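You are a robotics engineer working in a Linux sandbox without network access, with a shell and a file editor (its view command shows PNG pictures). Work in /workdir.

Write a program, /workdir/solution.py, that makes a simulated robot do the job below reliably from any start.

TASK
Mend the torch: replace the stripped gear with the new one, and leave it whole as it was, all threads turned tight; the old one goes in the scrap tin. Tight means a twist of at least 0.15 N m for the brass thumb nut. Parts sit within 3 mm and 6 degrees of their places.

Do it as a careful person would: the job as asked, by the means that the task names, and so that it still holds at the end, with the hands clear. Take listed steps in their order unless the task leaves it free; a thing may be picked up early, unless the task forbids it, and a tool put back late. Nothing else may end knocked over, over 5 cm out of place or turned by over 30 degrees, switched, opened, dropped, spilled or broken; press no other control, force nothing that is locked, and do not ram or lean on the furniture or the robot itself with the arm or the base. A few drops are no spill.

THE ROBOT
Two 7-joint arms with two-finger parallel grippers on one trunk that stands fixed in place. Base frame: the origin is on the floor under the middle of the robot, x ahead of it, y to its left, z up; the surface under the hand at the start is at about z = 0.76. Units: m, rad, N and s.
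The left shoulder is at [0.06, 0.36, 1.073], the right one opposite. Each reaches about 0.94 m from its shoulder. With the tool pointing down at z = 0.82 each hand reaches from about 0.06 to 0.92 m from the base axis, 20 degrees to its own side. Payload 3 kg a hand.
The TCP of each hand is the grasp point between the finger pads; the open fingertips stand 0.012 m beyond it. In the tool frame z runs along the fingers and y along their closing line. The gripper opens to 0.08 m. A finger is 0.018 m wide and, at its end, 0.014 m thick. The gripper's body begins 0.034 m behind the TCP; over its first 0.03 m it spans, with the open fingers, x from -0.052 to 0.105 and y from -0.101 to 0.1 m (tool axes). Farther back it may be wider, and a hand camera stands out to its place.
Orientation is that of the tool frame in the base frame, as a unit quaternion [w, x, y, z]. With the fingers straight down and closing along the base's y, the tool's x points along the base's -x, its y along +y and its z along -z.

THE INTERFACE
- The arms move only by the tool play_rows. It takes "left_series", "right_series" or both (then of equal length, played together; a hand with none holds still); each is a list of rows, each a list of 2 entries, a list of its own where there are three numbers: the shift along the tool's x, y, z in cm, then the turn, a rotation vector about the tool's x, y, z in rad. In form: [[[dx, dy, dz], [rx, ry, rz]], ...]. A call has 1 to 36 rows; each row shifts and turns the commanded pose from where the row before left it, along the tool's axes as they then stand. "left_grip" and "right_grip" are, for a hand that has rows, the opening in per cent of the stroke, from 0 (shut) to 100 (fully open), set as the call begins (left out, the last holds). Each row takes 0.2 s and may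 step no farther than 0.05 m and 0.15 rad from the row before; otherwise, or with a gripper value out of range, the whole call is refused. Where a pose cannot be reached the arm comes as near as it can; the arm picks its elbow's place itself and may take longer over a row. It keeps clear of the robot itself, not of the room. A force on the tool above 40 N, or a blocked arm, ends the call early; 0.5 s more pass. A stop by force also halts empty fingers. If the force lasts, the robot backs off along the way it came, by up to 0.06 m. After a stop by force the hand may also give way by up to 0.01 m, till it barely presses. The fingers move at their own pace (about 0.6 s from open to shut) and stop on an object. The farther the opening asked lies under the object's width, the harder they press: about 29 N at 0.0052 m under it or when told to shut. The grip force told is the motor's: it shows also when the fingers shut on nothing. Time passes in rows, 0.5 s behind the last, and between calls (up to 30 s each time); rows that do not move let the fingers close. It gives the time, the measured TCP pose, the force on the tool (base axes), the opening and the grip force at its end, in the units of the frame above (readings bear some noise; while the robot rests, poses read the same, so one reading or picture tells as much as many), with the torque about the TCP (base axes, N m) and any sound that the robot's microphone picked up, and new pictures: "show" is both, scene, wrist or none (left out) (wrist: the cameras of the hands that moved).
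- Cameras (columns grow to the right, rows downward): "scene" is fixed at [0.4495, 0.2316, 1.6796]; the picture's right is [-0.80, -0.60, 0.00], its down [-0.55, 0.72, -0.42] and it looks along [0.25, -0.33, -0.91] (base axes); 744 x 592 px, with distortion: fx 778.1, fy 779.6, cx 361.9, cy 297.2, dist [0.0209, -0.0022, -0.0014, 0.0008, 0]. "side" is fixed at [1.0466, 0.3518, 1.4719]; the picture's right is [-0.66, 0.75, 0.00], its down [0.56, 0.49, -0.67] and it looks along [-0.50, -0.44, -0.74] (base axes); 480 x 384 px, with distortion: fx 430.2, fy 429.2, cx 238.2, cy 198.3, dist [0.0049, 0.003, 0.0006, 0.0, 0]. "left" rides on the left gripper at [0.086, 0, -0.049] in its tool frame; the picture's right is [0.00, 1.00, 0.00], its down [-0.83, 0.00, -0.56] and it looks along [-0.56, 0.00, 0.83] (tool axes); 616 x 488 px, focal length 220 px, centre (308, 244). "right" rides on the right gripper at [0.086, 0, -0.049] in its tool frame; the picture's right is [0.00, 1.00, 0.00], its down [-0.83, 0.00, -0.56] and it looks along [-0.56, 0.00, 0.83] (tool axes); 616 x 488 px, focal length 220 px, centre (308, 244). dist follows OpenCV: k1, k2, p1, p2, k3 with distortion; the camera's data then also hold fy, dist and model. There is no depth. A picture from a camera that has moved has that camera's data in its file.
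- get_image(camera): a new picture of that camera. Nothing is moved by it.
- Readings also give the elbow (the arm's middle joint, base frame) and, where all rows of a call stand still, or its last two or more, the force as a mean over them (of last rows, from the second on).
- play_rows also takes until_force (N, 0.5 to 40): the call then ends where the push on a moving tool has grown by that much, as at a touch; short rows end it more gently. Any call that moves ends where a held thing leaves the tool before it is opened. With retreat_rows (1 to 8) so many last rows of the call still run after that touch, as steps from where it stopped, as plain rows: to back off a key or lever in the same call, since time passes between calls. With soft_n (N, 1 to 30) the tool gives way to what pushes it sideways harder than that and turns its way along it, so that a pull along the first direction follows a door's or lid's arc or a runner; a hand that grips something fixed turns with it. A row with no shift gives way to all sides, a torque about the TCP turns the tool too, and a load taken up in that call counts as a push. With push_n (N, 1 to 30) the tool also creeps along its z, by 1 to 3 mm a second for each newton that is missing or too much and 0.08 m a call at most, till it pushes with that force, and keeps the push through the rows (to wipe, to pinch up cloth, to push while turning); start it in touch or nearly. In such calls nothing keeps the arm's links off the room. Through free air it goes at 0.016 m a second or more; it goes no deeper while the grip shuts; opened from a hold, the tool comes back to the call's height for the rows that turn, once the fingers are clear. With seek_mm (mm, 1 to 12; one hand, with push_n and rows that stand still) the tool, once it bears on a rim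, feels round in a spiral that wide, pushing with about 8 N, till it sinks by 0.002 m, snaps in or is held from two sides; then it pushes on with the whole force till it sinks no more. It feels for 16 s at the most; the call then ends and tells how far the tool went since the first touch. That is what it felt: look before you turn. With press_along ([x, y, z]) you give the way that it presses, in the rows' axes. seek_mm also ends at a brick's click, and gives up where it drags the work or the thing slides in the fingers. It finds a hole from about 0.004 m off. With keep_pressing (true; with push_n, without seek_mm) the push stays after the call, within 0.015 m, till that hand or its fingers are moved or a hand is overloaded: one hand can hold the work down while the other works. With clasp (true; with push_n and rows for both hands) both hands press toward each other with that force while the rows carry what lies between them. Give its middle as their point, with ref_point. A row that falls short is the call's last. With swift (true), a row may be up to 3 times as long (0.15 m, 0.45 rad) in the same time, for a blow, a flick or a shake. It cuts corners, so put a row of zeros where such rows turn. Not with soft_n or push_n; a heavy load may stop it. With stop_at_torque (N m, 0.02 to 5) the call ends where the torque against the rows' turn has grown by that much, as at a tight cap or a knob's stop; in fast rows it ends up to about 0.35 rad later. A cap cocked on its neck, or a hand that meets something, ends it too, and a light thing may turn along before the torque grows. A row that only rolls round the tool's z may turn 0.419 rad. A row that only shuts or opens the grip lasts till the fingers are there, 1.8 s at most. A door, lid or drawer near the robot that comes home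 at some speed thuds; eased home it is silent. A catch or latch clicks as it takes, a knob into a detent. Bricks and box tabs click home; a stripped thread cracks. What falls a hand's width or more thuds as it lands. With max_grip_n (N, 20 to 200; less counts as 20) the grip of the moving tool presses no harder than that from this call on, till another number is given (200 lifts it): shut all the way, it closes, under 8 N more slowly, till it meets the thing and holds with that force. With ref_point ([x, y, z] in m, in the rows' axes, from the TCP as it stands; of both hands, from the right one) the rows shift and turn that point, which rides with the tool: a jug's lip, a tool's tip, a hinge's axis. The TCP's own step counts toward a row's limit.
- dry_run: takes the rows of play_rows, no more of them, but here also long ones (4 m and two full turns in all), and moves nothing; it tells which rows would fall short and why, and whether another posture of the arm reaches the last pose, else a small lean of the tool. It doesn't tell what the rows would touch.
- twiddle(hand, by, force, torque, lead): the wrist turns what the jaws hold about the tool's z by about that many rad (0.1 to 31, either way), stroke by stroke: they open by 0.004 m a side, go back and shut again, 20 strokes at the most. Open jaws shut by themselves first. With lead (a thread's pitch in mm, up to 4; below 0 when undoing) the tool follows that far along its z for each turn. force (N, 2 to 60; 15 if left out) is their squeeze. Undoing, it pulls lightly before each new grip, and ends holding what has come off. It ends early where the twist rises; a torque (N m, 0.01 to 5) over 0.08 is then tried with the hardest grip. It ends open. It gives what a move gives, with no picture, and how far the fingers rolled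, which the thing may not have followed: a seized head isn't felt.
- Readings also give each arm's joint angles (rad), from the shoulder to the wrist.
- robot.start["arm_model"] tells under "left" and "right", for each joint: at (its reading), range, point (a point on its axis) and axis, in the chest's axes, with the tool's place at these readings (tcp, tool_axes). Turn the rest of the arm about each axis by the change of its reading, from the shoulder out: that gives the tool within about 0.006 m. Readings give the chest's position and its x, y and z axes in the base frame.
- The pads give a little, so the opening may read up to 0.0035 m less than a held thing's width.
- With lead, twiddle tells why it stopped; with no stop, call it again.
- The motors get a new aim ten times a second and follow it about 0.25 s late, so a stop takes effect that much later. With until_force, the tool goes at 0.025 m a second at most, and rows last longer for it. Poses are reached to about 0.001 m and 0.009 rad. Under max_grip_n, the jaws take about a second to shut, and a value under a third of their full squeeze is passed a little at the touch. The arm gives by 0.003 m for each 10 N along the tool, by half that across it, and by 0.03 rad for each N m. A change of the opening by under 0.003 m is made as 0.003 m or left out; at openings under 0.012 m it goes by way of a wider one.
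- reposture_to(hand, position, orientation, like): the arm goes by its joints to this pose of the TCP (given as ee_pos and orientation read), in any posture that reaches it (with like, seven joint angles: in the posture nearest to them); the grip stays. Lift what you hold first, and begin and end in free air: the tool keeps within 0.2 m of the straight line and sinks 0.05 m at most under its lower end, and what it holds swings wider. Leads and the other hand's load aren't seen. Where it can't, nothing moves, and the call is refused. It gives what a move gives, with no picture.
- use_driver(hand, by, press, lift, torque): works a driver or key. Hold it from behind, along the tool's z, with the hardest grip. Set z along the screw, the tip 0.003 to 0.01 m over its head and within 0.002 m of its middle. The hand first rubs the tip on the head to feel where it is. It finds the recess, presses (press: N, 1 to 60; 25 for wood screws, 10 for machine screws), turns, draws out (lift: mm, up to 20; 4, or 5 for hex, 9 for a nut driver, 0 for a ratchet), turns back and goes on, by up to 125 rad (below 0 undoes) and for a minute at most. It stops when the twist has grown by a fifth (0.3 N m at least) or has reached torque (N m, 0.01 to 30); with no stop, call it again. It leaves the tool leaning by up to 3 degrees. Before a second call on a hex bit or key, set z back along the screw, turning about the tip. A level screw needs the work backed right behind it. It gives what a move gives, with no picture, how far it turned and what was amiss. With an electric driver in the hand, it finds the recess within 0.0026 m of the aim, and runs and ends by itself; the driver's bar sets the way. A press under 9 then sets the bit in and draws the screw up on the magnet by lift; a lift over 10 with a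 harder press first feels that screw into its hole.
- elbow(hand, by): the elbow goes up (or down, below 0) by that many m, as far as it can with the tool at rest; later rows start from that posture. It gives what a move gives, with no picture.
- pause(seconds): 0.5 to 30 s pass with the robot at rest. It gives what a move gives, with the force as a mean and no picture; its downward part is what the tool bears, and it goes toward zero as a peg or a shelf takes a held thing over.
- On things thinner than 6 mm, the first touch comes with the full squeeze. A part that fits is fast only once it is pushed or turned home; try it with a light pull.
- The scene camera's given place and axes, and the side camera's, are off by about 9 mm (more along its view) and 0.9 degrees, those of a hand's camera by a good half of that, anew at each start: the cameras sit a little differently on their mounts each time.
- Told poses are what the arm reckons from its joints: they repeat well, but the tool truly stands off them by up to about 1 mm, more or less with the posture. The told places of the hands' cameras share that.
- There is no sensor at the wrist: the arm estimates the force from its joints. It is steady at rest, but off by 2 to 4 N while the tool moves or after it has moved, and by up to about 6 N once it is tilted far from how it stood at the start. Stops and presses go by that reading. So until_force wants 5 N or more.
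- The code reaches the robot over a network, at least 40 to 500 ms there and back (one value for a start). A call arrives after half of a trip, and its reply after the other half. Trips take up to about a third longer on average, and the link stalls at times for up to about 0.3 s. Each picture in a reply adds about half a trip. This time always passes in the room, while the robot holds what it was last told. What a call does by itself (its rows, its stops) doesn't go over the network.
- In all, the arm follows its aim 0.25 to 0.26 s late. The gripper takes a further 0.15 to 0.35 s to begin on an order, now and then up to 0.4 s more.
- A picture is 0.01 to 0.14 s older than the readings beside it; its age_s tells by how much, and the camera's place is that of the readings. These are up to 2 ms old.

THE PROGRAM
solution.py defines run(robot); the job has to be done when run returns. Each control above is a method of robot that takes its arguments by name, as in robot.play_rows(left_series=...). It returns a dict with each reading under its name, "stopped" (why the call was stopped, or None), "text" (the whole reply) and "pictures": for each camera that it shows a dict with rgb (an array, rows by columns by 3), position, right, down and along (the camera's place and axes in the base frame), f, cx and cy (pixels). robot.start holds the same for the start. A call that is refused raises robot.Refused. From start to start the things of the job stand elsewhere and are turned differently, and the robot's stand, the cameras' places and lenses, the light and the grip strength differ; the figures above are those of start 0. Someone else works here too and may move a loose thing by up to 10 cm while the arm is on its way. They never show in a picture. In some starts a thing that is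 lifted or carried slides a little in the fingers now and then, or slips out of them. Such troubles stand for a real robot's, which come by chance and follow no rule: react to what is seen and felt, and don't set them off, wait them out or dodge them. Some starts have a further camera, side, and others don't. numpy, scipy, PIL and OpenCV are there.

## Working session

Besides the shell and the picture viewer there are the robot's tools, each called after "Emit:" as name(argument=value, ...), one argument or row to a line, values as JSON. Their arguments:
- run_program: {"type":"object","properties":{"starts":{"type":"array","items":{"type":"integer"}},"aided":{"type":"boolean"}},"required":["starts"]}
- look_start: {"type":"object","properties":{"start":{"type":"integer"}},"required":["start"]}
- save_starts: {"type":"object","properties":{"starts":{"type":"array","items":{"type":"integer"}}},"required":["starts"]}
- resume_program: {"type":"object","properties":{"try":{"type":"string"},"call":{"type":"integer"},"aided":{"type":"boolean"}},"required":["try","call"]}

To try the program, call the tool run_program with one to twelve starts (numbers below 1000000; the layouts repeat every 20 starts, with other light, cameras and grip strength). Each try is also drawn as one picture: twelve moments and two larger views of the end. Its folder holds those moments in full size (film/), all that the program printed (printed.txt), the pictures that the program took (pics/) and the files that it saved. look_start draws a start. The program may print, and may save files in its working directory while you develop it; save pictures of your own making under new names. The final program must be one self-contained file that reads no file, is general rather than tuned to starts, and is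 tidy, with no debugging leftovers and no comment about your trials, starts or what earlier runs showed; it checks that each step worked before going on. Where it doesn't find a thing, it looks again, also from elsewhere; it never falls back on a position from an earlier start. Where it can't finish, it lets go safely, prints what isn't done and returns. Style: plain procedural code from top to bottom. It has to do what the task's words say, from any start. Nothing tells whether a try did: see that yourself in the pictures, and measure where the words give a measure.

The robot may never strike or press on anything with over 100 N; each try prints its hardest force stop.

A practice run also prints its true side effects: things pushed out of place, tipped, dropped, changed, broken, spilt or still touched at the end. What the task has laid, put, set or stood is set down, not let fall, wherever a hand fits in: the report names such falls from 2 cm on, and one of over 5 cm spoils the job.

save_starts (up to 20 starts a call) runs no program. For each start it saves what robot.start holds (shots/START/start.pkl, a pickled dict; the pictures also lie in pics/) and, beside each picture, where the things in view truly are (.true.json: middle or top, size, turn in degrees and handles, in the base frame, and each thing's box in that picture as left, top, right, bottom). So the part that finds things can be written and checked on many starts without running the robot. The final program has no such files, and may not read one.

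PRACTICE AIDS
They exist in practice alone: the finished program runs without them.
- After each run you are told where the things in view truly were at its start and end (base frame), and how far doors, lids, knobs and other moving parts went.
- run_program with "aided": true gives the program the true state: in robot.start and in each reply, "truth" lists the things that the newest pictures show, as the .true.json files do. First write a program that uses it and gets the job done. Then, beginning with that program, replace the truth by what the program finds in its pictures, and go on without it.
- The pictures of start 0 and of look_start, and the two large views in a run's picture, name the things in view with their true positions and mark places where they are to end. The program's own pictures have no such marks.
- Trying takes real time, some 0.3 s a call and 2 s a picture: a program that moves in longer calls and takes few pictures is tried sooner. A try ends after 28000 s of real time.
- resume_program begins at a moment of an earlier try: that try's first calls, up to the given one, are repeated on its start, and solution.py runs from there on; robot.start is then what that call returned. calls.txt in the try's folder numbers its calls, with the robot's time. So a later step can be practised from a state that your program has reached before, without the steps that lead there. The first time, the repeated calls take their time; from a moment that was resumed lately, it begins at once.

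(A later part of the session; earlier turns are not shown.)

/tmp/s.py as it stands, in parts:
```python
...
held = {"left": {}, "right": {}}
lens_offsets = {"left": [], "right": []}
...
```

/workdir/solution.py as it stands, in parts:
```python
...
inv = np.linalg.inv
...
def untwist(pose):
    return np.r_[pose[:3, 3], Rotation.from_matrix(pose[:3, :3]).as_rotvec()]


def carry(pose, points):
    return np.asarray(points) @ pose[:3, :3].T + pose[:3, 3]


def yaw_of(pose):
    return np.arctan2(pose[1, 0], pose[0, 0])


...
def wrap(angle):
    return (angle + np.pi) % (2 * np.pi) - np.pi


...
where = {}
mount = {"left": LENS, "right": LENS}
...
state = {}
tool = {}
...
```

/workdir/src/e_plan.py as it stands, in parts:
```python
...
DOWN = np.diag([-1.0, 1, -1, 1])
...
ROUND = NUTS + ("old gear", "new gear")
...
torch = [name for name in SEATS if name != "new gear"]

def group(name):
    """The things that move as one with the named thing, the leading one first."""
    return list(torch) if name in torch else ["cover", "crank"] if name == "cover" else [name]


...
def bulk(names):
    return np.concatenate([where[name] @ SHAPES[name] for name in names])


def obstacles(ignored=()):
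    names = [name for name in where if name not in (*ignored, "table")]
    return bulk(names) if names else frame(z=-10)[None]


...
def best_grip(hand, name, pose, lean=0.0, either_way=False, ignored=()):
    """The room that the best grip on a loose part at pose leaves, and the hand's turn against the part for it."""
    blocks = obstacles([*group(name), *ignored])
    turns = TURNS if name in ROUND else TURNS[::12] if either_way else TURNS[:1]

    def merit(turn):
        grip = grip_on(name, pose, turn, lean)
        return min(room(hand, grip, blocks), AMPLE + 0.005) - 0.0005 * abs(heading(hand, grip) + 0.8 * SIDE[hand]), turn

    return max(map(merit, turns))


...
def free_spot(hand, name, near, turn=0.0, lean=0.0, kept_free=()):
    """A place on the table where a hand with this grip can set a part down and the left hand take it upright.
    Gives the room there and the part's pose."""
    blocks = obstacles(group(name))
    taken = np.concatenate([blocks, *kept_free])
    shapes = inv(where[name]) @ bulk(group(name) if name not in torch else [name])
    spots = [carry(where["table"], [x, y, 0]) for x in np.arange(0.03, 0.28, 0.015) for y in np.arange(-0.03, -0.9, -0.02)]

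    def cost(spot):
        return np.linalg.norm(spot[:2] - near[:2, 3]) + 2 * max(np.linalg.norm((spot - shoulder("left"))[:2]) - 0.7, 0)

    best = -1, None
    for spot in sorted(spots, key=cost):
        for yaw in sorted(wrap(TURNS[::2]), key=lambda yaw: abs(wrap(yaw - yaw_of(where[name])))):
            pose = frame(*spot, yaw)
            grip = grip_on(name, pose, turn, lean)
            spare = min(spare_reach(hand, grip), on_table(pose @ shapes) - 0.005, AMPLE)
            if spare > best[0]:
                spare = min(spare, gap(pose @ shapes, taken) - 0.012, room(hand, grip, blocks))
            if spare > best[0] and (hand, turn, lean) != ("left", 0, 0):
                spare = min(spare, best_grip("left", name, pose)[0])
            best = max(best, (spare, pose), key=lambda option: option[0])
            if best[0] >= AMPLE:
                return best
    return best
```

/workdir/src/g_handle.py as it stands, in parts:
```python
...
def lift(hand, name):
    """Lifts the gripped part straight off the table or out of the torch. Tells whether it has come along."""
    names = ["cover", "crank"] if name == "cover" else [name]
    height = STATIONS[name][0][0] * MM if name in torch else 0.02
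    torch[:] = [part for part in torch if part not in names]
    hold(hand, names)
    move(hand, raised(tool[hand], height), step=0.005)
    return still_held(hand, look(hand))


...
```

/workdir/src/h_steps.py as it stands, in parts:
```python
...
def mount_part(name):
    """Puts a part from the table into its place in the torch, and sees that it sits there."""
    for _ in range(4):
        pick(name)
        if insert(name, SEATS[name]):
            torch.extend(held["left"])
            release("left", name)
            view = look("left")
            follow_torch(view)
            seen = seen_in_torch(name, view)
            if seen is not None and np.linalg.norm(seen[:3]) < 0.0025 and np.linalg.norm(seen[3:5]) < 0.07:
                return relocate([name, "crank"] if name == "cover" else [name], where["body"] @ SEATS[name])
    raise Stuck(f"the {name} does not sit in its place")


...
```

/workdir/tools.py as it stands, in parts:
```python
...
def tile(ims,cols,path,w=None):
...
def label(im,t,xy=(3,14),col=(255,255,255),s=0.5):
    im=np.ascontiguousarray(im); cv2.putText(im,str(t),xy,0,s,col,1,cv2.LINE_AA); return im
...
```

```bash
cd /workdir; python3 - <<'E'
p='src/e_plan.py'; s=open(p).read()
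s=s.replace('''def group(name):
    """The things that move as one with the named thing, the leading one first."""
    return list(torch) if name in torch else ["cover", "crank"] if name == "cover" else [name]
''','''def with_riders(name):
    return ["cover", "crank"] if name == "cover" else [name]


def group(name):
    """The things that now move as one with the named thing, the leading one first."""
    return list(torch) if name in torch else with_riders(name)
''')
s=s.replace('''    blocks = obstacles([*group(name), *ignored])''','''    blocks = obstacles([*with_riders(name), *ignored])''')
s=s.replace('''    blocks = obstacles(group(name))
    taken''','''    blocks = obstacles(with_riders(name))
    taken''')
s=s.replace('''bulk(group(name) if name not in torch else [name])''','''bulk(with_riders(name))''')
open(p,'w').write(s)
p='src/g_handle.py'; s=open(p).read()
s=s.replace('''    names = ["cover", "crank"] if name == "cover" else [name]
''','''    names = with_riders(name)
''')
open(p,'w').write(s)
p='src/h_steps.py'; s=open(p).read()
s=s.replace('''[name, "crank"] if name == "cover" else [name]''','with_riders(name)')
open(p,'w').write(s)
E
cat > dbg.py <<'E'

# ================= dev only
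import pickle as _pk, time as _time, sys as _sys, base64 as _b64
np.set_printoptions(precision=1,suppress=True,linewidth=220)
_D={'calls':0,'fits':[],'depth':0,'t0':_time.time(),'log':open('log.txt','w'),'truth':None,'quiet':0}
def _log(*a):
    print('  '*_D['depth']+' '.join(str(x) for x in a),file=_D['log'],flush=True)
def _pp(T): return f"({T[0,3]*1e3:.1f} {T[1,3]*1e3:.1f} {T[2,3]*1e3:.1f} y{np.degrees(yaw_of(T)):.1f})"
def _short(x):
    if isinstance(x,np.ndarray): return _pp(x) if x.shape==(4,4) else (str(x*1e3) if x.size<8 else 'arr')
    if isinstance(x,(float,np.floating)): return '%.4f'%x
    if isinstance(x,dict): return 'view'
    if isinstance(x,(list,tuple)): return '['+', '.join(_short(y) for y in x[:5])+']'
    return str(x)
_play=play
def play(hand,rows,opening=None,**o):
    _D['calls']+=(len(rows)+35)//36; s=_play(hand,rows,opening,**o); r=state['reply']
    if r.get('truth'): _D['truth']=r['truth']
    if not o.get('show') or s:
        _log(f"#{_D['calls']} [{r['clock']:.0f}] {hand[0]} n={len(rows)} {'' if opening is None else opening} {o or ''} {_pp(tool[hand]@DOWN)} F={r[hand+'_ft_force']} Tz={r[hand+'_ft_torque'][2]} w={r[hand+'_grip_width']} g={r[hand+'_grasp_force']}",'STOP: '+str(s) if s else '',[l for l in r['text'].split('\n') if 'sound' in l or 'short' in l] or '')
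    return s
_look=look
def look(hand):
    v=_look(hand); v['call']=_D['calls']; v['truth']=state['reply'].get('truth'); return v
_TN={'body':'torch body','cover':'torch cover','old gear':'stripped gear','new gear':'new gear','bridge':'bridge','tin':'scrap tin','head nut':'thumb nut','tail nut':'thumb nut'}
def _err(name,pose,tr):
    c=[o for o in tr or [] if name in _TN and _TN[name] in o['name'] and o.get('centre') and o.get('foot_top_z')]
    if not c: return ''
    p=carry(pose,[-.027 if name=='body' else 0,0,0]); o=min(c,key=lambda o:np.hypot(*(p[:2]-o['centre'][:2])))
    e=np.r_[p[:2]-o['centre'][:2],p[2]-o['foot_top_z'][0]]*1e3
    return f"err {e} {'' if name in ROUND else round(np.degrees(wrap(yaw_of(pose)-np.radians(o['yaw']))),1)} tilt {o.get('tilt')}"
_fit=fit
def fit(views,names,guess,slack,*a):
    pose,share=_fit(views,names,guess,slack,*a)
    if not _D['quiet']:
        _log(f"fit@{views[-1]['call']} {names[0]} q={share:.2f} {_pp(pose)} d={untwist(inv(guess)@pose)*1e3}",_err(names[0],pose,views[-1]['truth']))
        _D['fits'].append(dict(views=[{k:v[k] for k in ('hand','tool','opening','call','truth')} for v in views],names=list(names),guess=guess,slack=slack,a=a,where=dict(where),mount=dict(mount),pose=pose,share=share))
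    return pose,share
def _wrap(name,quiet=0,ck=0):
    f=globals()[name]
    def g(*a,**k):
        t=_time.time(); _log('>',name,*map(_short,a)); _D['depth']+=1; _D['quiet']+=quiet
        try: r=f(*a,**k)
        finally: _D['depth']-=1; _D['quiet']-=quiet
        if r is not None or ck: _log('<',name,_short(r),'%.0fs'%(_time.time()-t))
        if ck and _D['depth']==0:
            _D.setdefault('res',[]).append(r); _pk.dump(_D['fits'],open('fits.pkl','wb'))
            _pk.dump(dict(where=where,torch=torch,held=held,mount=mount,lens_offsets=lens_offsets,calls=_D['calls'],res=_D['res'],state={k:v for k,v in state.items() if k not in('robot','reply')}),open(f"ck{len(_D['res'])}.pkl",'wb'))
            print(f"ck{len(_D['res'])} {name} {a[0] if a and isinstance(a[0],str) else ''} call {_D['calls']} t={state['reply']['clock']:.0f} real={_time.time()-_D['t0']:.0f}")
            if len(_D['res'])==_STOP: raise SystemExit
        return r
    def h(*a,**k):
        if ck and _D['depth']==0 and _D.get('skip'): return _D['skip'].pop(0)
        return g(*a,**k)
    globals()[name]=h
for _n in ('search','find_furniture','calibrate'): _wrap(_n,quiet=1)
for _n in _STEPS: _wrap(_n,ck=1)
for _n in ('find','grasp','lift','set_down','park','bring_near','pick','unscrew','insert','tighten','comes_off','free_spot','best_torch_place','stroke_limits','seen_in_torch','tin_goal'): 
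    if _n in globals(): _wrap(_n)
_run=run
def run(robot):
    if _CK:
        c=_pk.loads(_b64.b64decode(_CK)); where.update(c['where']); torch[:]=c['torch']; held.update(c['held']); mount.update(c['mount']); lens_offsets.update(c['lens_offsets']); state.update(c['state'])
        _D['calls']=c['calls']; _D['res']=list(c['res']); _D['skip']=list(c['res'])
    try: _run(robot)
    except SystemExit: pass
    finally: _pk.dump(_D['fits'],open('fits.pkl','wb'))
E
cat > mk.py <<'E'
"""mk.py [final] [stop=N] [ck=path] [extra=file]"""
import sys,glob,base64
o=dict(a.split('=') if '=' in a else (a,1) for a in sys.argv[1:])
s=''.join(open(f).read() for f in sorted(glob.glob('/workdir/src/*.py')))
if 'final' not in o:
    if 'extra' in o: s+='\n'+open(o['extra']).read()
    steps=('survey','make_room','swing_crank','take_nuts_off','take_out','mount_part','screw_on','scrap_old_gear','slide_torch')
    s+=f"\n_STOP={o.get('stop',0)}\n_STEPS={steps!r}\n_CK={base64.b64encode(open(o['ck'],'rb').read()) if 'ck' in o else None!r}\n"+open('/workdir/dbg.py').read()
open('/workdir/solution.py','w').write(s)
E
python3 mk.py stop=1; python3 -c "exec(open('solution.py').read())"; rm -f log.txt
```

```text
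(no output)
```

Emit:
run_program(
  starts=[0,1,3,4,6,7,9,10,11,12],
  aided=true,
)

```text
start 0: the program ran to its end; ended at 43 s after 17 calls; force stops 0; side effects: none; picture: runs/012_start0/film.png
truly, at the start (base frame, m): torch body middle [0.712, 0.036, 0.792], turned -77.0 degrees; new gear middle [0.607, 0.001, 0.769], turned -3.0 degrees; torch cover middle [0.719, 0.01, 0.798], turned -77.0 degrees; brass thumb nut middle [0.705, 0.068, 0.818], turned -77.0 degrees; brass thumb nut middle [0.737, -0.068, 0.818], turned -77.0 degrees; torch crank middle [0.728, -0.031, 0.842], turned -77.0 degrees; scrap top [0.673, -0.212, 0.764], turned -117.0 degrees; scrap tin middle [0.673, -0.212, 0.771], turned -117.0 degrees; leaflet middle [0.883, 0.051, 0.905], turned -93.0 degrees; dial middle [0.92, 0.37, 0.808], turned to 0.0 degrees (shut 0.0, open 355.0)
truly, at the end (base frame, m): torch body middle [0.712, 0.036, 0.792], turned -77.0 degrees; new gear middle [0.607, 0.001, 0.769], turned -3.0 degrees; torch cover middle [0.719, 0.01, 0.798], turned -77.0 degrees; brass thumb nut middle [0.705, 0.068, 0.818], turned -77.0 degrees; brass thumb nut middle [0.737, -0.068, 0.818], turned -77.0 degrees; torch crank middle [0.728, -0.031, 0.842], turned -77.0 degrees; scrap top [0.673, -0.212, 0.764], turned -117.0 degrees; dial middle [0.92, 0.37, 0.808], turned to 0.0 degrees (shut 0.0, open 355.0); kitchen timer middle [0.92, 0.37, 0.777], turned -110.0 degrees; scrap tin middle [0.673, -0.212, 0.771], turned -117.0 degrees
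truly, parts that move: dial turns from 0 (shut) to 355 (open) degrees: 0 at the start, 0 to 0 on the way, 0 at the end
ck1 survey  call 17 t=43 real=56

start 1: the program ran to its end; ended at 125 s after 45 calls; force stops 0; side effects: none; picture: runs/012_start1/film.png
truly, at the start (base frame, m): torch body middle [0.812, 0.137, 0.792], turned -92.0 degrees; new gear middle [0.822, -0.119, 0.769], turned -92.0 degrees; torch cover middle [0.811, 0.11, 0.798], turned -92.0 degrees; brass thumb nut middle [0.813, 0.169, 0.818], turned -92.0 degrees; brass thumb nut middle [0.808, 0.03, 0.818], turned -92.0 degrees; torch crank middle [0.809, 0.068, 0.842], turned -92.0 degrees; scrap top [0.926, -0.14, 0.764], turned 49.0 degrees; scrap tin middle [0.926, -0.14, 0.771], turned 49.0 degrees
truly, at the end (base frame, m): torch body middle [0.812, 0.137, 0.792], turned -92.0 degrees; new gear middle [0.822, -0.119, 0.769], turned -92.0 degrees; torch cover middle [0.811, 0.11, 0.798], turned -92.0 degrees; brass thumb nut middle [0.813, 0.169, 0.818], turned -92.0 degrees; brass thumb nut middle [0.808, 0.03, 0.818], turned -92.0 degrees; torch crank middle [0.809, 0.068, 0.842], turned -92.0 degrees; scrap top [0.926, -0.14, 0.764], turned 49.0 degrees; leaflet middle [0.991, 0.146, 0.905], turned -90.0 degrees; dial middle [1.02, 0.42, 0.808], turned to 0.0 degrees (shut 0.0, open 355.0); kitchen timer middle [1.02, 0.42, 0.777], turned -110.0 degrees
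truly, parts that move: dial turns from 0 (shut) to 355 (open) degrees: 0 at the start, 0 to 0 on the way, 0 at the end
ck1 survey  call 45 t=125 real=144

start 3: the program ran to its end; ended at 42 s after 17 calls; force stops 0; side effects: none; picture: runs/012_start3/film.png
truly, at the start (base frame, m): torch body middle [0.641, 0.174, 0.792], turned -102.0 degrees; new gear middle [0.686, 0.003, 0.769], turned -155.0 degrees; torch cover middle [0.635, 0.148, 0.798], turned -102.0 degrees; brass thumb nut middle [0.647, 0.206, 0.818], turned -102.0 degrees; brass thumb nut middle [0.619, 0.07, 0.818], turned -102.0 degrees; torch crank middle [0.627, 0.107, 0.842], turned -102.0 degrees; scrap top [0.684, -0.121, 0.764], turned -79.0 degrees; dial middle [0.87, 0.47, 0.808], turned to 0.0 degrees (shut 0.0, open 355.0); kitchen timer middle [0.87, 0.47, 0.777], turned -110.0 degrees; leaflet middle [0.816, 0.108, 0.905], turned -88.0 degrees; scrap tin middle [0.684, -0.121, 0.771], turned -79.0 degrees
truly, at the end (base frame, m): torch body middle [0.641, 0.174, 0.792], turned -102.0 degrees; new gear middle [0.686, 0.003, 0.769], turned -155.0 degrees; torch cover middle [0.635, 0.148, 0.798], turned -102.0 degrees; brass thumb nut middle [0.647, 0.206, 0.818], turned -102.0 degrees; brass thumb nut middle [0.619, 0.07, 0.818], turned -102.0 degrees; torch crank middle [0.627, 0.107, 0.842], turned -102.0 degrees; scrap top [0.684, -0.121, 0.764], turned -79.0 degrees; dial middle [0.87, 0.47, 0.808], turned to 0.0 degrees (shut 0.0, open 355.0); leaflet middle [0.816, 0.108, 0.905], turned -88.0 degrees; kitchen timer middle [0.87, 0.47, 0.777], turned -110.0 degrees
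truly, parts that move: dial turns from 0 (shut) to 355 (open) degrees: 0 at the start, 0 to 0 on the way, 0 at the end
ck1 survey  call 17 t=42 real=65

start 4: the program ran to its end; ended at 144 s after 49 calls; force stops 0; side effects: none; picture: runs/012_start4/film.png
truly, at the start (base frame, m): torch body middle [0.673, 0.082, 0.792], turned -93.0 degrees; new gear middle [0.669, -0.134, 0.769], turned -86.0 degrees; torch cover middle [0.671, 0.055, 0.798], turned -93.0 degrees; brass thumb nut middle [0.674, 0.114, 0.818], turned -93.0 degrees; brass thumb nut middle [0.667, -0.025, 0.818], turned -93.0 degrees; torch crank middle [0.669, 0.013, 0.842], turned -93.0 degrees; scrap top [0.679, -0.259, 0.764], turned -159.0 degrees; scrap tin middle [0.679, -0.259, 0.771], turned -159.0 degrees; leaflet middle [0.81, 0.053, 0.905], turned -90.0 degrees
truly, at the end (base frame, m): torch body middle [0.673, 0.082, 0.792], turned -93.0 degrees; new gear middle [0.669, -0.134, 0.769], turned -86.0 degrees; torch cover middle [0.671, 0.055, 0.798], turned -93.0 degrees; brass thumb nut middle [0.674, 0.114, 0.818], turned -93.0 degrees; brass thumb nut middle [0.667, -0.025, 0.818], turned -93.0 degrees; torch crank middle [0.669, 0.013, 0.842], turned -93.0 degrees; scrap top [0.679, -0.259, 0.764], turned -159.0 degrees; scrap tin middle [0.679, -0.259, 0.771], turned -159.0 degrees
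truly, parts that move: dial turns from 0 (shut) to 355 (open) degrees: 0 at the start, 0 to 0 on the way, 0 at the end; table spoon drawer slides from 0 (shut) to 160 (open) mm: 0 at the start, 0 to 0 on the way, 0 at the end
Not done: not seen: the fingers

start 6: the program ran to its end; ended at 146 s after 49 calls; force stops 0; side effects: none; picture: runs/012_start6/film.png
truly, at the start (base frame, m): torch body middle [0.703, 0.248, 0.792], turned -103.0 degrees; new gear middle [0.657, -0.022, 0.769], turned 133.0 degrees; torch cover middle [0.697, 0.222, 0.798], turned -103.0 degrees; brass thumb nut middle [0.711, 0.28, 0.818], turned -103.0 degrees; brass thumb nut middle [0.679, 0.145, 0.818], turned -103.0 degrees; torch crank middle [0.688, 0.181, 0.842], turned -103.0 degrees; scrap top [0.656, -0.154, 0.764], turned -121.0 degrees; scrap tin middle [0.656, -0.154, 0.771], turned -121.0 degrees; leaflet middle [0.889, 0.045, 0.905], turned -93.0 degrees
truly, at the end (base frame, m): torch body middle [0.703, 0.248, 0.792], turned -103.0 degrees; new gear middle [0.657, -0.022, 0.769], turned 133.0 degrees; torch cover middle [0.697, 0.222, 0.798], turned -103.0 degrees; brass thumb nut middle [0.711, 0.28, 0.818], turned -103.0 degrees; brass thumb nut middle [0.679, 0.145, 0.818], turned -103.0 degrees; torch crank middle [0.688, 0.181, 0.842], turned -103.0 degrees; scrap top [0.656, -0.154, 0.764], turned -121.0 degrees; scrap tin middle [0.656, -0.154, 0.771], turned -121.0 degrees
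truly, parts that move: dial turns from 0 (shut) to 355 (open) degrees: 0 at the start, 0 to 0 on the way, 0 at the end
Not done: not seen: the fingers

start 7: the program ran to its end; ended at 78 s after 31 calls; force stops 0; side effects: none; picture: runs/012_start7/film.png
truly, at the start (base frame, m): torch body middle [0.66, 0.316, 0.792], turned -107.0 degrees; new gear middle [0.623, -0.073, 0.769], turned 69.0 degrees; torch cover middle [0.652, 0.29, 0.798], turned -107.0 degrees; brass thumb nut middle [0.669, 0.347, 0.818], turned -107.0 degrees; brass thumb nut middle [0.628, 0.214, 0.818], turned -107.0 degrees; torch crank middle [0.639, 0.25, 0.842], turned -107.0 degrees; scrap top [0.636, 0.107, 0.764], turned 85.0 degrees; scrap tin middle [0.636, 0.107, 0.771], turned 85.0 degrees; leaflet middle [0.827, 0.19, 0.905], turned -90.0 degrees
truly, at the end (base frame, m): torch body middle [0.66, 0.316, 0.792], turned -107.0 degrees; new gear middle [0.623, -0.073, 0.769], turned 69.0 degrees; torch cover middle [0.652, 0.29, 0.798], turned -107.0 degrees; brass thumb nut middle [0.669, 0.347, 0.818], turned -107.0 degrees; brass thumb nut middle [0.628, 0.214, 0.818], turned -107.0 degrees; torch crank middle [0.639, 0.25, 0.842], turned -107.0 degrees; scrap top [0.636, 0.107, 0.764], turned 85.0 degrees; dial middle [0.87, 0.47, 0.808], turned to 0.0 degrees (shut 0.0, open 355.0); kitchen timer middle [0.87, 0.47, 0.777], turned -110.0 degrees; leaflet middle [0.827, 0.19, 0.905], turned -90.0 degrees; scrap tin middle [0.636, 0.107, 0.771], turned 85.0 degrees
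truly, parts that move: dial turns from 0 (shut) to 355 (open) degrees: 0 at the start, 0 to 0 on the way, 0 at the end
ck1 survey  call 31 t=78 real=99

start 9: the program ran to its end; ended at 153 s after 49 calls; force stops 0; side effects: none; picture: runs/012_start9/film.png
truly, at the start (base frame, m): torch body middle [0.771, 0.154, 0.792], turned -96.0 degrees; new gear middle [0.68, 0.056, 0.769], turned 138.0 degrees; torch cover middle [0.768, 0.127, 0.798], turned -96.0 degrees; brass thumb nut middle [0.775, 0.186, 0.818], turned -96.0 degrees; brass thumb nut middle [0.76, 0.048, 0.818], turned -96.0 degrees; torch crank middle [0.764, 0.085, 0.842], turned -96.0 degrees; scrap top [0.792, -0.049, 0.764], turned -104.0 degrees; scrap tin middle [0.792, -0.049, 0.771], turned -104.0 degrees
truly, at the end (base frame, m): torch body middle [0.771, 0.154, 0.792], turned -96.0 degrees; new gear middle [0.68, 0.056, 0.769], turned 138.0 degrees; torch cover middle [0.768, 0.127, 0.798], turned -96.0 degrees; brass thumb nut middle [0.775, 0.186, 0.818], turned -96.0 degrees; brass thumb nut middle [0.76, 0.048, 0.818], turned -96.0 degrees; torch crank middle [0.764, 0.085, 0.842], turned -96.0 degrees; scrap top [0.792, -0.049, 0.764], turned -104.0 degrees
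truly, parts that move: dial turns from 0 (shut) to 355 (open) degrees: 0 at the start, 0 to 0 on the way, 0 at the end
Not done: not seen: the fingers

start 10: the program ran to its end; ended at 37 s after 17 calls; force stops 0; side effects: none; picture: runs/012_start10/film.png
truly, at the start (base frame, m): torch body middle [0.643, 0.251, 0.792], turned -53.0 degrees; new gear middle [0.696, 0.083, 0.769], turned 149.0 degrees; torch cover middle [0.659, 0.23, 0.798], turned -53.0 degrees; brass thumb nut middle [0.624, 0.277, 0.818], turned -53.0 degrees; brass thumb nut middle [0.707, 0.166, 0.818], turned -53.0 degrees; torch crank middle [0.684, 0.196, 0.842], turned -53.0 degrees; scrap top [0.646, -0.179, 0.764], turned 0.0 degrees; scrap tin middle [0.646, -0.179, 0.771], turned 0.0 degrees; leaflet middle [0.841, 0.115, 0.905], turned -92.0 degrees; table spoon drawer middle [0.722, 0.09, 0.683], slid to 0.0 (shut 0.0, open 0.16)
truly, at the end (base frame, m): torch body middle [0.643, 0.251, 0.792], turned -53.0 degrees; new gear middle [0.696, 0.083, 0.769], turned 149.0 degrees; torch cover middle [0.659, 0.23, 0.798], turned -53.0 degrees; brass thumb nut middle [0.624, 0.277, 0.818], turned -53.0 degrees; brass thumb nut middle [0.707, 0.166, 0.818], turned -53.0 degrees; torch crank middle [0.684, 0.196, 0.842], turned -53.0 degrees; scrap top [0.646, -0.179, 0.764], turned 0.0 degrees; dial middle [0.87, 0.42, 0.808], turned to 0.0 degrees (shut 0.0, open 355.0); kitchen timer middle [0.87, 0.42, 0.777], turned -110.0 degrees; leaflet middle [0.841, 0.115, 0.905], turned -92.0 degrees; scrap tin middle [0.646, -0.179, 0.771], turned 0.0 degrees; table candle drawer middle [0.722, -0.39, 0.683], slid to 0.0 (shut 0.0, open 0.16)
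truly, parts that move: table spoon drawer slides from 0 (shut) to 160 (open) mm: 0 at the start, 0 to 0 on the way, 0 at the end; table candle drawer slides from 0 (shut) to 160 (open) mm: 0 at the start, 0 to 0 on the way, 0 at the end; dial turns from 0 (shut) to 355 (open) degrees: 0 at the start, 0 to 0 on the way, 0 at the end
ck1 survey  call 17 t=37 real=66

start 11: the program ran to its end; ended at 36 s after 17 calls; force stops 0; side effects: none; picture: runs/012_start11/film.png
truly, at the start (base frame, m): torch body middle [0.666, 0.153, 0.792], turned -68.0 degrees; new gear middle [0.694, -0.015, 0.769], turned -123.0 degrees; torch cover middle [0.677, 0.128, 0.798], turned -68.0 degrees; brass thumb nut middle [0.654, 0.183, 0.818], turned -68.0 degrees; brass thumb nut middle [0.707, 0.055, 0.818], turned -68.0 degrees; torch crank middle [0.692, 0.09, 0.842], turned -68.0 degrees; scrap top [0.729, -0.18, 0.764], turned -56.0 degrees; scrap tin middle [0.729, -0.18, 0.771], turned -56.0 degrees; leaflet middle [0.841, 0.111, 0.905], turned -91.0 degrees; pepper mill middle [0.97, -0.15, 0.85], turned 90.0 degrees
truly, at the end (base frame, m): torch body middle [0.666, 0.153, 0.792], turned -68.0 degrees; new gear middle [0.694, -0.015, 0.769], turned -123.0 degrees; torch cover middle [0.677, 0.128, 0.798], turned -68.0 degrees; brass thumb nut middle [0.654, 0.183, 0.818], turned -68.0 degrees; brass thumb nut middle [0.707, 0.055, 0.818], turned -68.0 degrees; torch crank middle [0.692, 0.09, 0.842], turned -68.0 degrees; scrap top [0.729, -0.18, 0.764], turned -56.0 degrees; dial middle [0.87, 0.42, 0.808], turned to 0.0 degrees (shut 0.0, open 355.0); kitchen timer middle [0.87, 0.42, 0.777], turned -110.0 degrees; leaflet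 middle [0.841, 0.111, 0.905], turned -91.0 degrees
truly, parts that move: dial turns from 0 (shut) to 355 (open) degrees: 0 at the start, 0 to 0 on the way, 0 at the end
ck1 survey  call 17 t=36 real=63

start 12: the program ran to its end; ended at 42 s after 17 calls; force stops 0; side effects: none; picture: runs/012_start12/film.png
truly, at the start (base frame, m): torch body middle [0.694, 0.122, 0.792], turned -108.0 degrees; new gear middle [0.764, -0.094, 0.769], turned 109.0 degrees; torch cover middle [0.686, 0.096, 0.798], turned -108.0 degrees; brass thumb nut middle [0.704, 0.153, 0.818], turned -108.0 degrees; brass thumb nut middle [0.661, 0.02, 0.818], turned -108.0 degrees; torch crank middle [0.673, 0.056, 0.842], turned -108.0 degrees; scrap top [0.679, -0.134, 0.764], turned 102.0 degrees; scrap tin middle [0.679, -0.134, 0.771], turned 102.0 degrees; leaflet middle [0.879, 0.014, 0.905], turned -92.0 degrees; dial middle [0.92, 0.32, 0.808], turned to 0.0 degrees (shut 0.0, open 355.0); kitchen timer middle [0.92, 0.32, 0.777], turned -110.0 degrees; pepper mill middle [1.02, -0.25, 0.85], turned 90.0 degrees
truly, at the end (base frame, m): torch body middle [0.694, 0.122, 0.792], turned -108.0 degrees; new gear middle [0.764, -0.094, 0.769], turned 109.0 degrees; torch cover middle [0.686, 0.096, 0.798], turned -108.0 degrees; brass thumb nut middle [0.704, 0.153, 0.818], turned -108.0 degrees; brass thumb nut middle [0.661, 0.02, 0.818], turned -108.0 degrees; torch crank middle [0.673, 0.056, 0.842], turned -108.0 degrees; scrap top [0.679, -0.134, 0.764], turned 102.0 degrees; dial middle [0.92, 0.32, 0.808], turned to 0.0 degrees (shut 0.0, open 355.0); kitchen timer middle [0.92, 0.32, 0.777], turned -110.0 degrees
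truly, parts that move: dial turns from 0 (shut) to 355 (open) degrees: 0 at the start, 0 to 0 on the way, 0 at the end
ck1 survey  call 17 t=42 real=59
```

```bash
cd /workdir; for s in 0 1 3 4 6 7 9 10 11 12; do echo "== $s"; grep -E "^ *< (calibrate|search)" runs/012_start$s/log.txt | cut -c1-80 | tr '\n' ';' | sed 's/  */ /g; s/< //g; s/calibrate/c/g; s/search/s/g'; echo; done; ls runs/012_start4/pics | head -8; cat runs/012_start4/log.txt | head -24 | cut -c1-200
```

```text
== 0
 c 0.9256 3s; c 0.7634 2s; s [(715.4 9.3 760.2 y-77.0), 0.9072] 4s; s [(677.2 -213.7 759.6 y62.0), 0.7407] 2s; s [(607.6 1.4 760.3 y-0.0), 0.9706] 0s;
== 1
 c 0.5060 2s; c 0.5268 2s; s [(810.4 116.5 760.4 y-91.0), 0.9592] 7s; s [(925.9 -147.1 759.0 y42.6), 0.7250] 9s; s [(822.1 -121.9 760.3 y-0.0), 1.0000] 1s; c 0.4464 1s; c 0.6205 1s; s [(811.2 111.9 761.9 y-91.6), 0.9778] 3s; s [(942.3 -140.3 759.8 y52.2), 0.9773] 1s; s [(828.2 -121.1 760.4 y0.0), 0.9375] 0s; c 0.9062 1s; c 0.8423 1s; s [(811.9 111.0 761.7 y-91.9), 0.9556] 5s; s [(932.8 -141.4 759.4 y49.2), 0.9310] 1s; s [(822.9 -119.1 760.3 y0.0), 0.9512] 0s;
== 3
 c 0.9256 2s; c 0.9479 2s; s [(637.1 148.2 760.5 y-101.6), 0.9755] 7s; s [(687.5 -121.3 759.6 y102.8), 0.7222] 8s; s [(686.6 3.1 760.5 y-0.0), 1.0000] 1s;
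== 4
 c 0.9554 2s; c 0.6071 2s; s [(669.9 54.2 757.4 y-90.9), 0.9462] 10s; s [(681.9 -257.7 760.3 y20.1), 0.9000] 3s; s [(670.6 -134.1 760.5 y-0.0), 1.0000] 1s; c 0.9435 2s; c 0.5417 1s; s [(672.9 54.6 760.2 y-92.8), 0.9799] 3s; s [(682.0 -259.0 759.5 y20.5), 0.8704] 1s; s [(670.3 -134.4 760.4 y0.0), 0.9535] 0s; c 0.9568 1s; c 0.5833 0s; s [(670.0 54.8 760.1 y-94.9), 0.9247] 3s; s [(683.9 -260.0 759.1 y19.1), 0.9149] 1s; s [(670.8 -134.3 760.3 y0.0), 0.9524] 0s;
== 6
 c 0.4137 3s; c 0.9226 1s; s [(697.6 222.0 760.8 y-103.3), 0.9603] 2s; s [(655.7 -153.2 758.5 y57.9), 0.7414] 2s; s [(652.2 -20.7 760.3 y-0.0), 1.0000] 0s; c 0.4256 0s; c 0.9390 1s; s [(697.9 222.2 760.4 y-103.3), 0.9867] 2s; s [(651.1 -155.1 759.6 y57.0), 0.7500] 2s; s [(649.8 -22.3 760.2 y-0.0), 1.0000] 0s; c 0.4673 1s; c 0.9464 1s; s [(698.0 221.9 760.8 y-103.2), 0.9438] 3s; s [(663.9 -156.4 760.3 y60.2), 0.7727] 2s; s [(654.8 -21.7 760.5 y-0.0), 0.9800] 0s;
== 7
 c 0.8780 1s; c 0.9449 1s; s [(652.1 290.2 760.5 y-107.3), 0.9685] 13s; s [(638.0 107.1 759.1 y84.8), 0.8750] 2s; s [(622.7 -72.9 760.2 y0.0), 0.4667] 2s; c 0.8438 2s; c 0.9539 0s; s [(651.9 290.0 760.5 y-107.4), 0.9738] 3s; s [(639.7 106.9 758.9 y85.0), 0.8333] 1s; s [(624.2 -72.9 760.3 y-0.0), 0.9189] 0s;
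== 9
 c 0.9167 1s; c 0.7217 1s; s [(772.5 130.7 759.6 y-96.0), 0.9588] 10s; s [(796.7 -49.1 759.9 y75.5), 0.7273] 9s; s [(682.0 56.1 760.5 y-0.0), 0.8667] 1s; c 0.9196 2s; c 0.6488 1s; s [(769.9 168.4 758.5 y85.6), 0.4916] 11s; s [(800.3 -49.1 759.0 y76.1), 0.7037] 2s; s [(682.8 55.8 760.4 y-0.0), 0.9697] 0s; c 0.9375 1s; c 0.6324 1s; s [(769.5 127.9 758.9 y-94.5), 0.9447] 6s; s [(804.2 -49.7 759.5 y77.0), 0.7234] 3s; s [(677.6 54.7 760.3 y0.0), 1.0000] 0s;
== 10
 c 0.9182 2s; c 0.9509 2s; s [(658.4 230.3 760.1 y-53.1), 0.9406] 14s; s [(649.7 -179.3 759.9 y179.7), 0.7500] 5s; s [(694.8 84.2 760.4 y-0.0), 1.0000] 0s;
== 11
 c 0.9420 1s; c 0.9345 0s; s [(674.9 128.9 760.6 y-68.1), 0.9029] 11s; s [(733.7 -180.3 759.2 y123.3), 0.7391] 9s; s [(695.7 -15.2 760.4 y0.0), 1.0000] 1s;
== 12
 c 0.9628 2s; c 0.9182 1s; s [(686.8 95.9 760.2 y-108.0), 0.9692] 9s; s [(682.1 -133.8 759.6 y102.7), 0.8889] 3s; s [(765.4 -94.2 760.3 y0.0), 1.0000] 1s;
000_left.json
000_left.png
000_right.json
000_right.png
000_scene.json
000_scene.png
000_side.json
000_side.png
> survey
  #1 [3] r n=11   (449.8 -449.7 1030.1 y0.0) F=[-0.6, 0.7, 0.0] Tz=0.11 w=0.0801 g=0.0  
  #2 [5] l n=7   (499.9 299.8 1000.5 y0.0) F=[-0.7, 0.4, -0.3] Tz=0.0 w=0.0801 g=0.1  
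  > find_furniture [view]
  #4 [10] l n=8   (450.3 450.1 1029.6 y0.0) F=[-0.5, 0.0, -0.1] Tz=-0.09 w=0.0801 g=0.0  
  #5 [13] r n=10 0.075  (533.5 -299.8 1000.1 y0.0) F=[-1.0, 0.5, 1.9] Tz=0.02 w=0.075 g=0.1  
  #7 [17] r n=8 0.05  (532.8 -160.0 999.3 y0.0) F=[-0.4, -2.1, -0.6] Tz=0.12 w=0.0501 g=0.0  
  #9 [21] r n=8 0.03  (532.2 -19.8 1000.1 y0.0) F=[0.2, -0.3, 1.4] Tz=0.1 w=0.03 g=0.1  
  > calibrate right [view, view, view]
  < calibrate 0.9554 2s
  #11 [28] r n=18   (450.7 -450.5 1029.7 y0.0) F=[0.2, 1.2, -0.1] Tz=-0.09 w=0.03 g=0.0  
  #12 [32] l n=16 0.075  (531.6 60.1 1000.3 y0.0) F=[-1.0, 0.6, 0.5] Tz=-0.14 w=0.075 g=0.0  
  #14 [36] l n=8 0.05  (530.9 220.6 1000.0 y0.0) F=[-1.6, -0.1, -1.7] Tz=-0.14 w=0.0501 g=0.0  
  #16 [41] l n=8 0.03  (530.3 380.4 1000.0 y0.0) F=[-0.9, 0.5, -1.3] Tz=-0.04 w=0.03 g=0.0  
  > calibrate left [view, view, view]
  < calibrate 0.6071 2s
  > find_furniture [view, view, view, view, view]
  > search [view, view, view, view, view] [body, old gear, bridge, cover, crank]
  < search [(669.9 54.2 757.4 y-90.9), 0.9462] 10s
  > search [view, view, view, view, view] [tin]
  < search [(681.9 -257.7 760.3 y20.1), 0.9000] 3s
  > search [view, view, view, view, view] [new gear]
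  < search [(670.6 -134.1 760.5 y-0.0), 1.0000] 1s
  #18 [53] l n=6   (450.2 450.0 1028.8 y0.0) F=[-0.4, -0.2, -0.9] Tz=-0.11 w=0.03 g=0.1  
```

```bash
cd /workdir; ls runs/012_start4/pics | tr '\n' ' ' | sed 's/[0-9a-z_]*.json//g'; cat runs/012_start4/pics/$(ls runs/012_start4/pics | grep left.json | sed -n 3p); python3 - <<'E'
from tools import *
ims=[]
for s,h in ((4,'left'),(6,'right'),(9,'left'),(1,'left')):
    fs=sorted(glob.glob(f'runs/012_start{s}/pics/*_{h}.png'))
    fs=fs[2:5] if h=='left' else fs[1:4]
    ims+=[label(np.array(Image.open(f).convert('RGB')),f[9:]) for f in fs]
tile(ims,3,'v/a.png')
E
```

```text
 000_left.png  000_right.png  000_scene.png  000_side.png  004_left.png  008_right.png  010_right.png  013_right.png  017_left.png  020_left.png  023_left.png  027_right.png  030_right.png  033_right.png  037_left.png  040_left.png  043_left.png  047_right.png  050_right.png  052_right.png  056_left.png  059_left.png  061_left.png {"position": [0.4459, 0.0601, 1.0487], "right": [0.0, 1.0, 0.0014], "down": [0.8274, -0.0008, 0.5616], "along": [0.5616, 0.0011, -0.8274], "f": 220.4, "cx": 308.0, "cy": 244.0, "age_s": 0.047}
```

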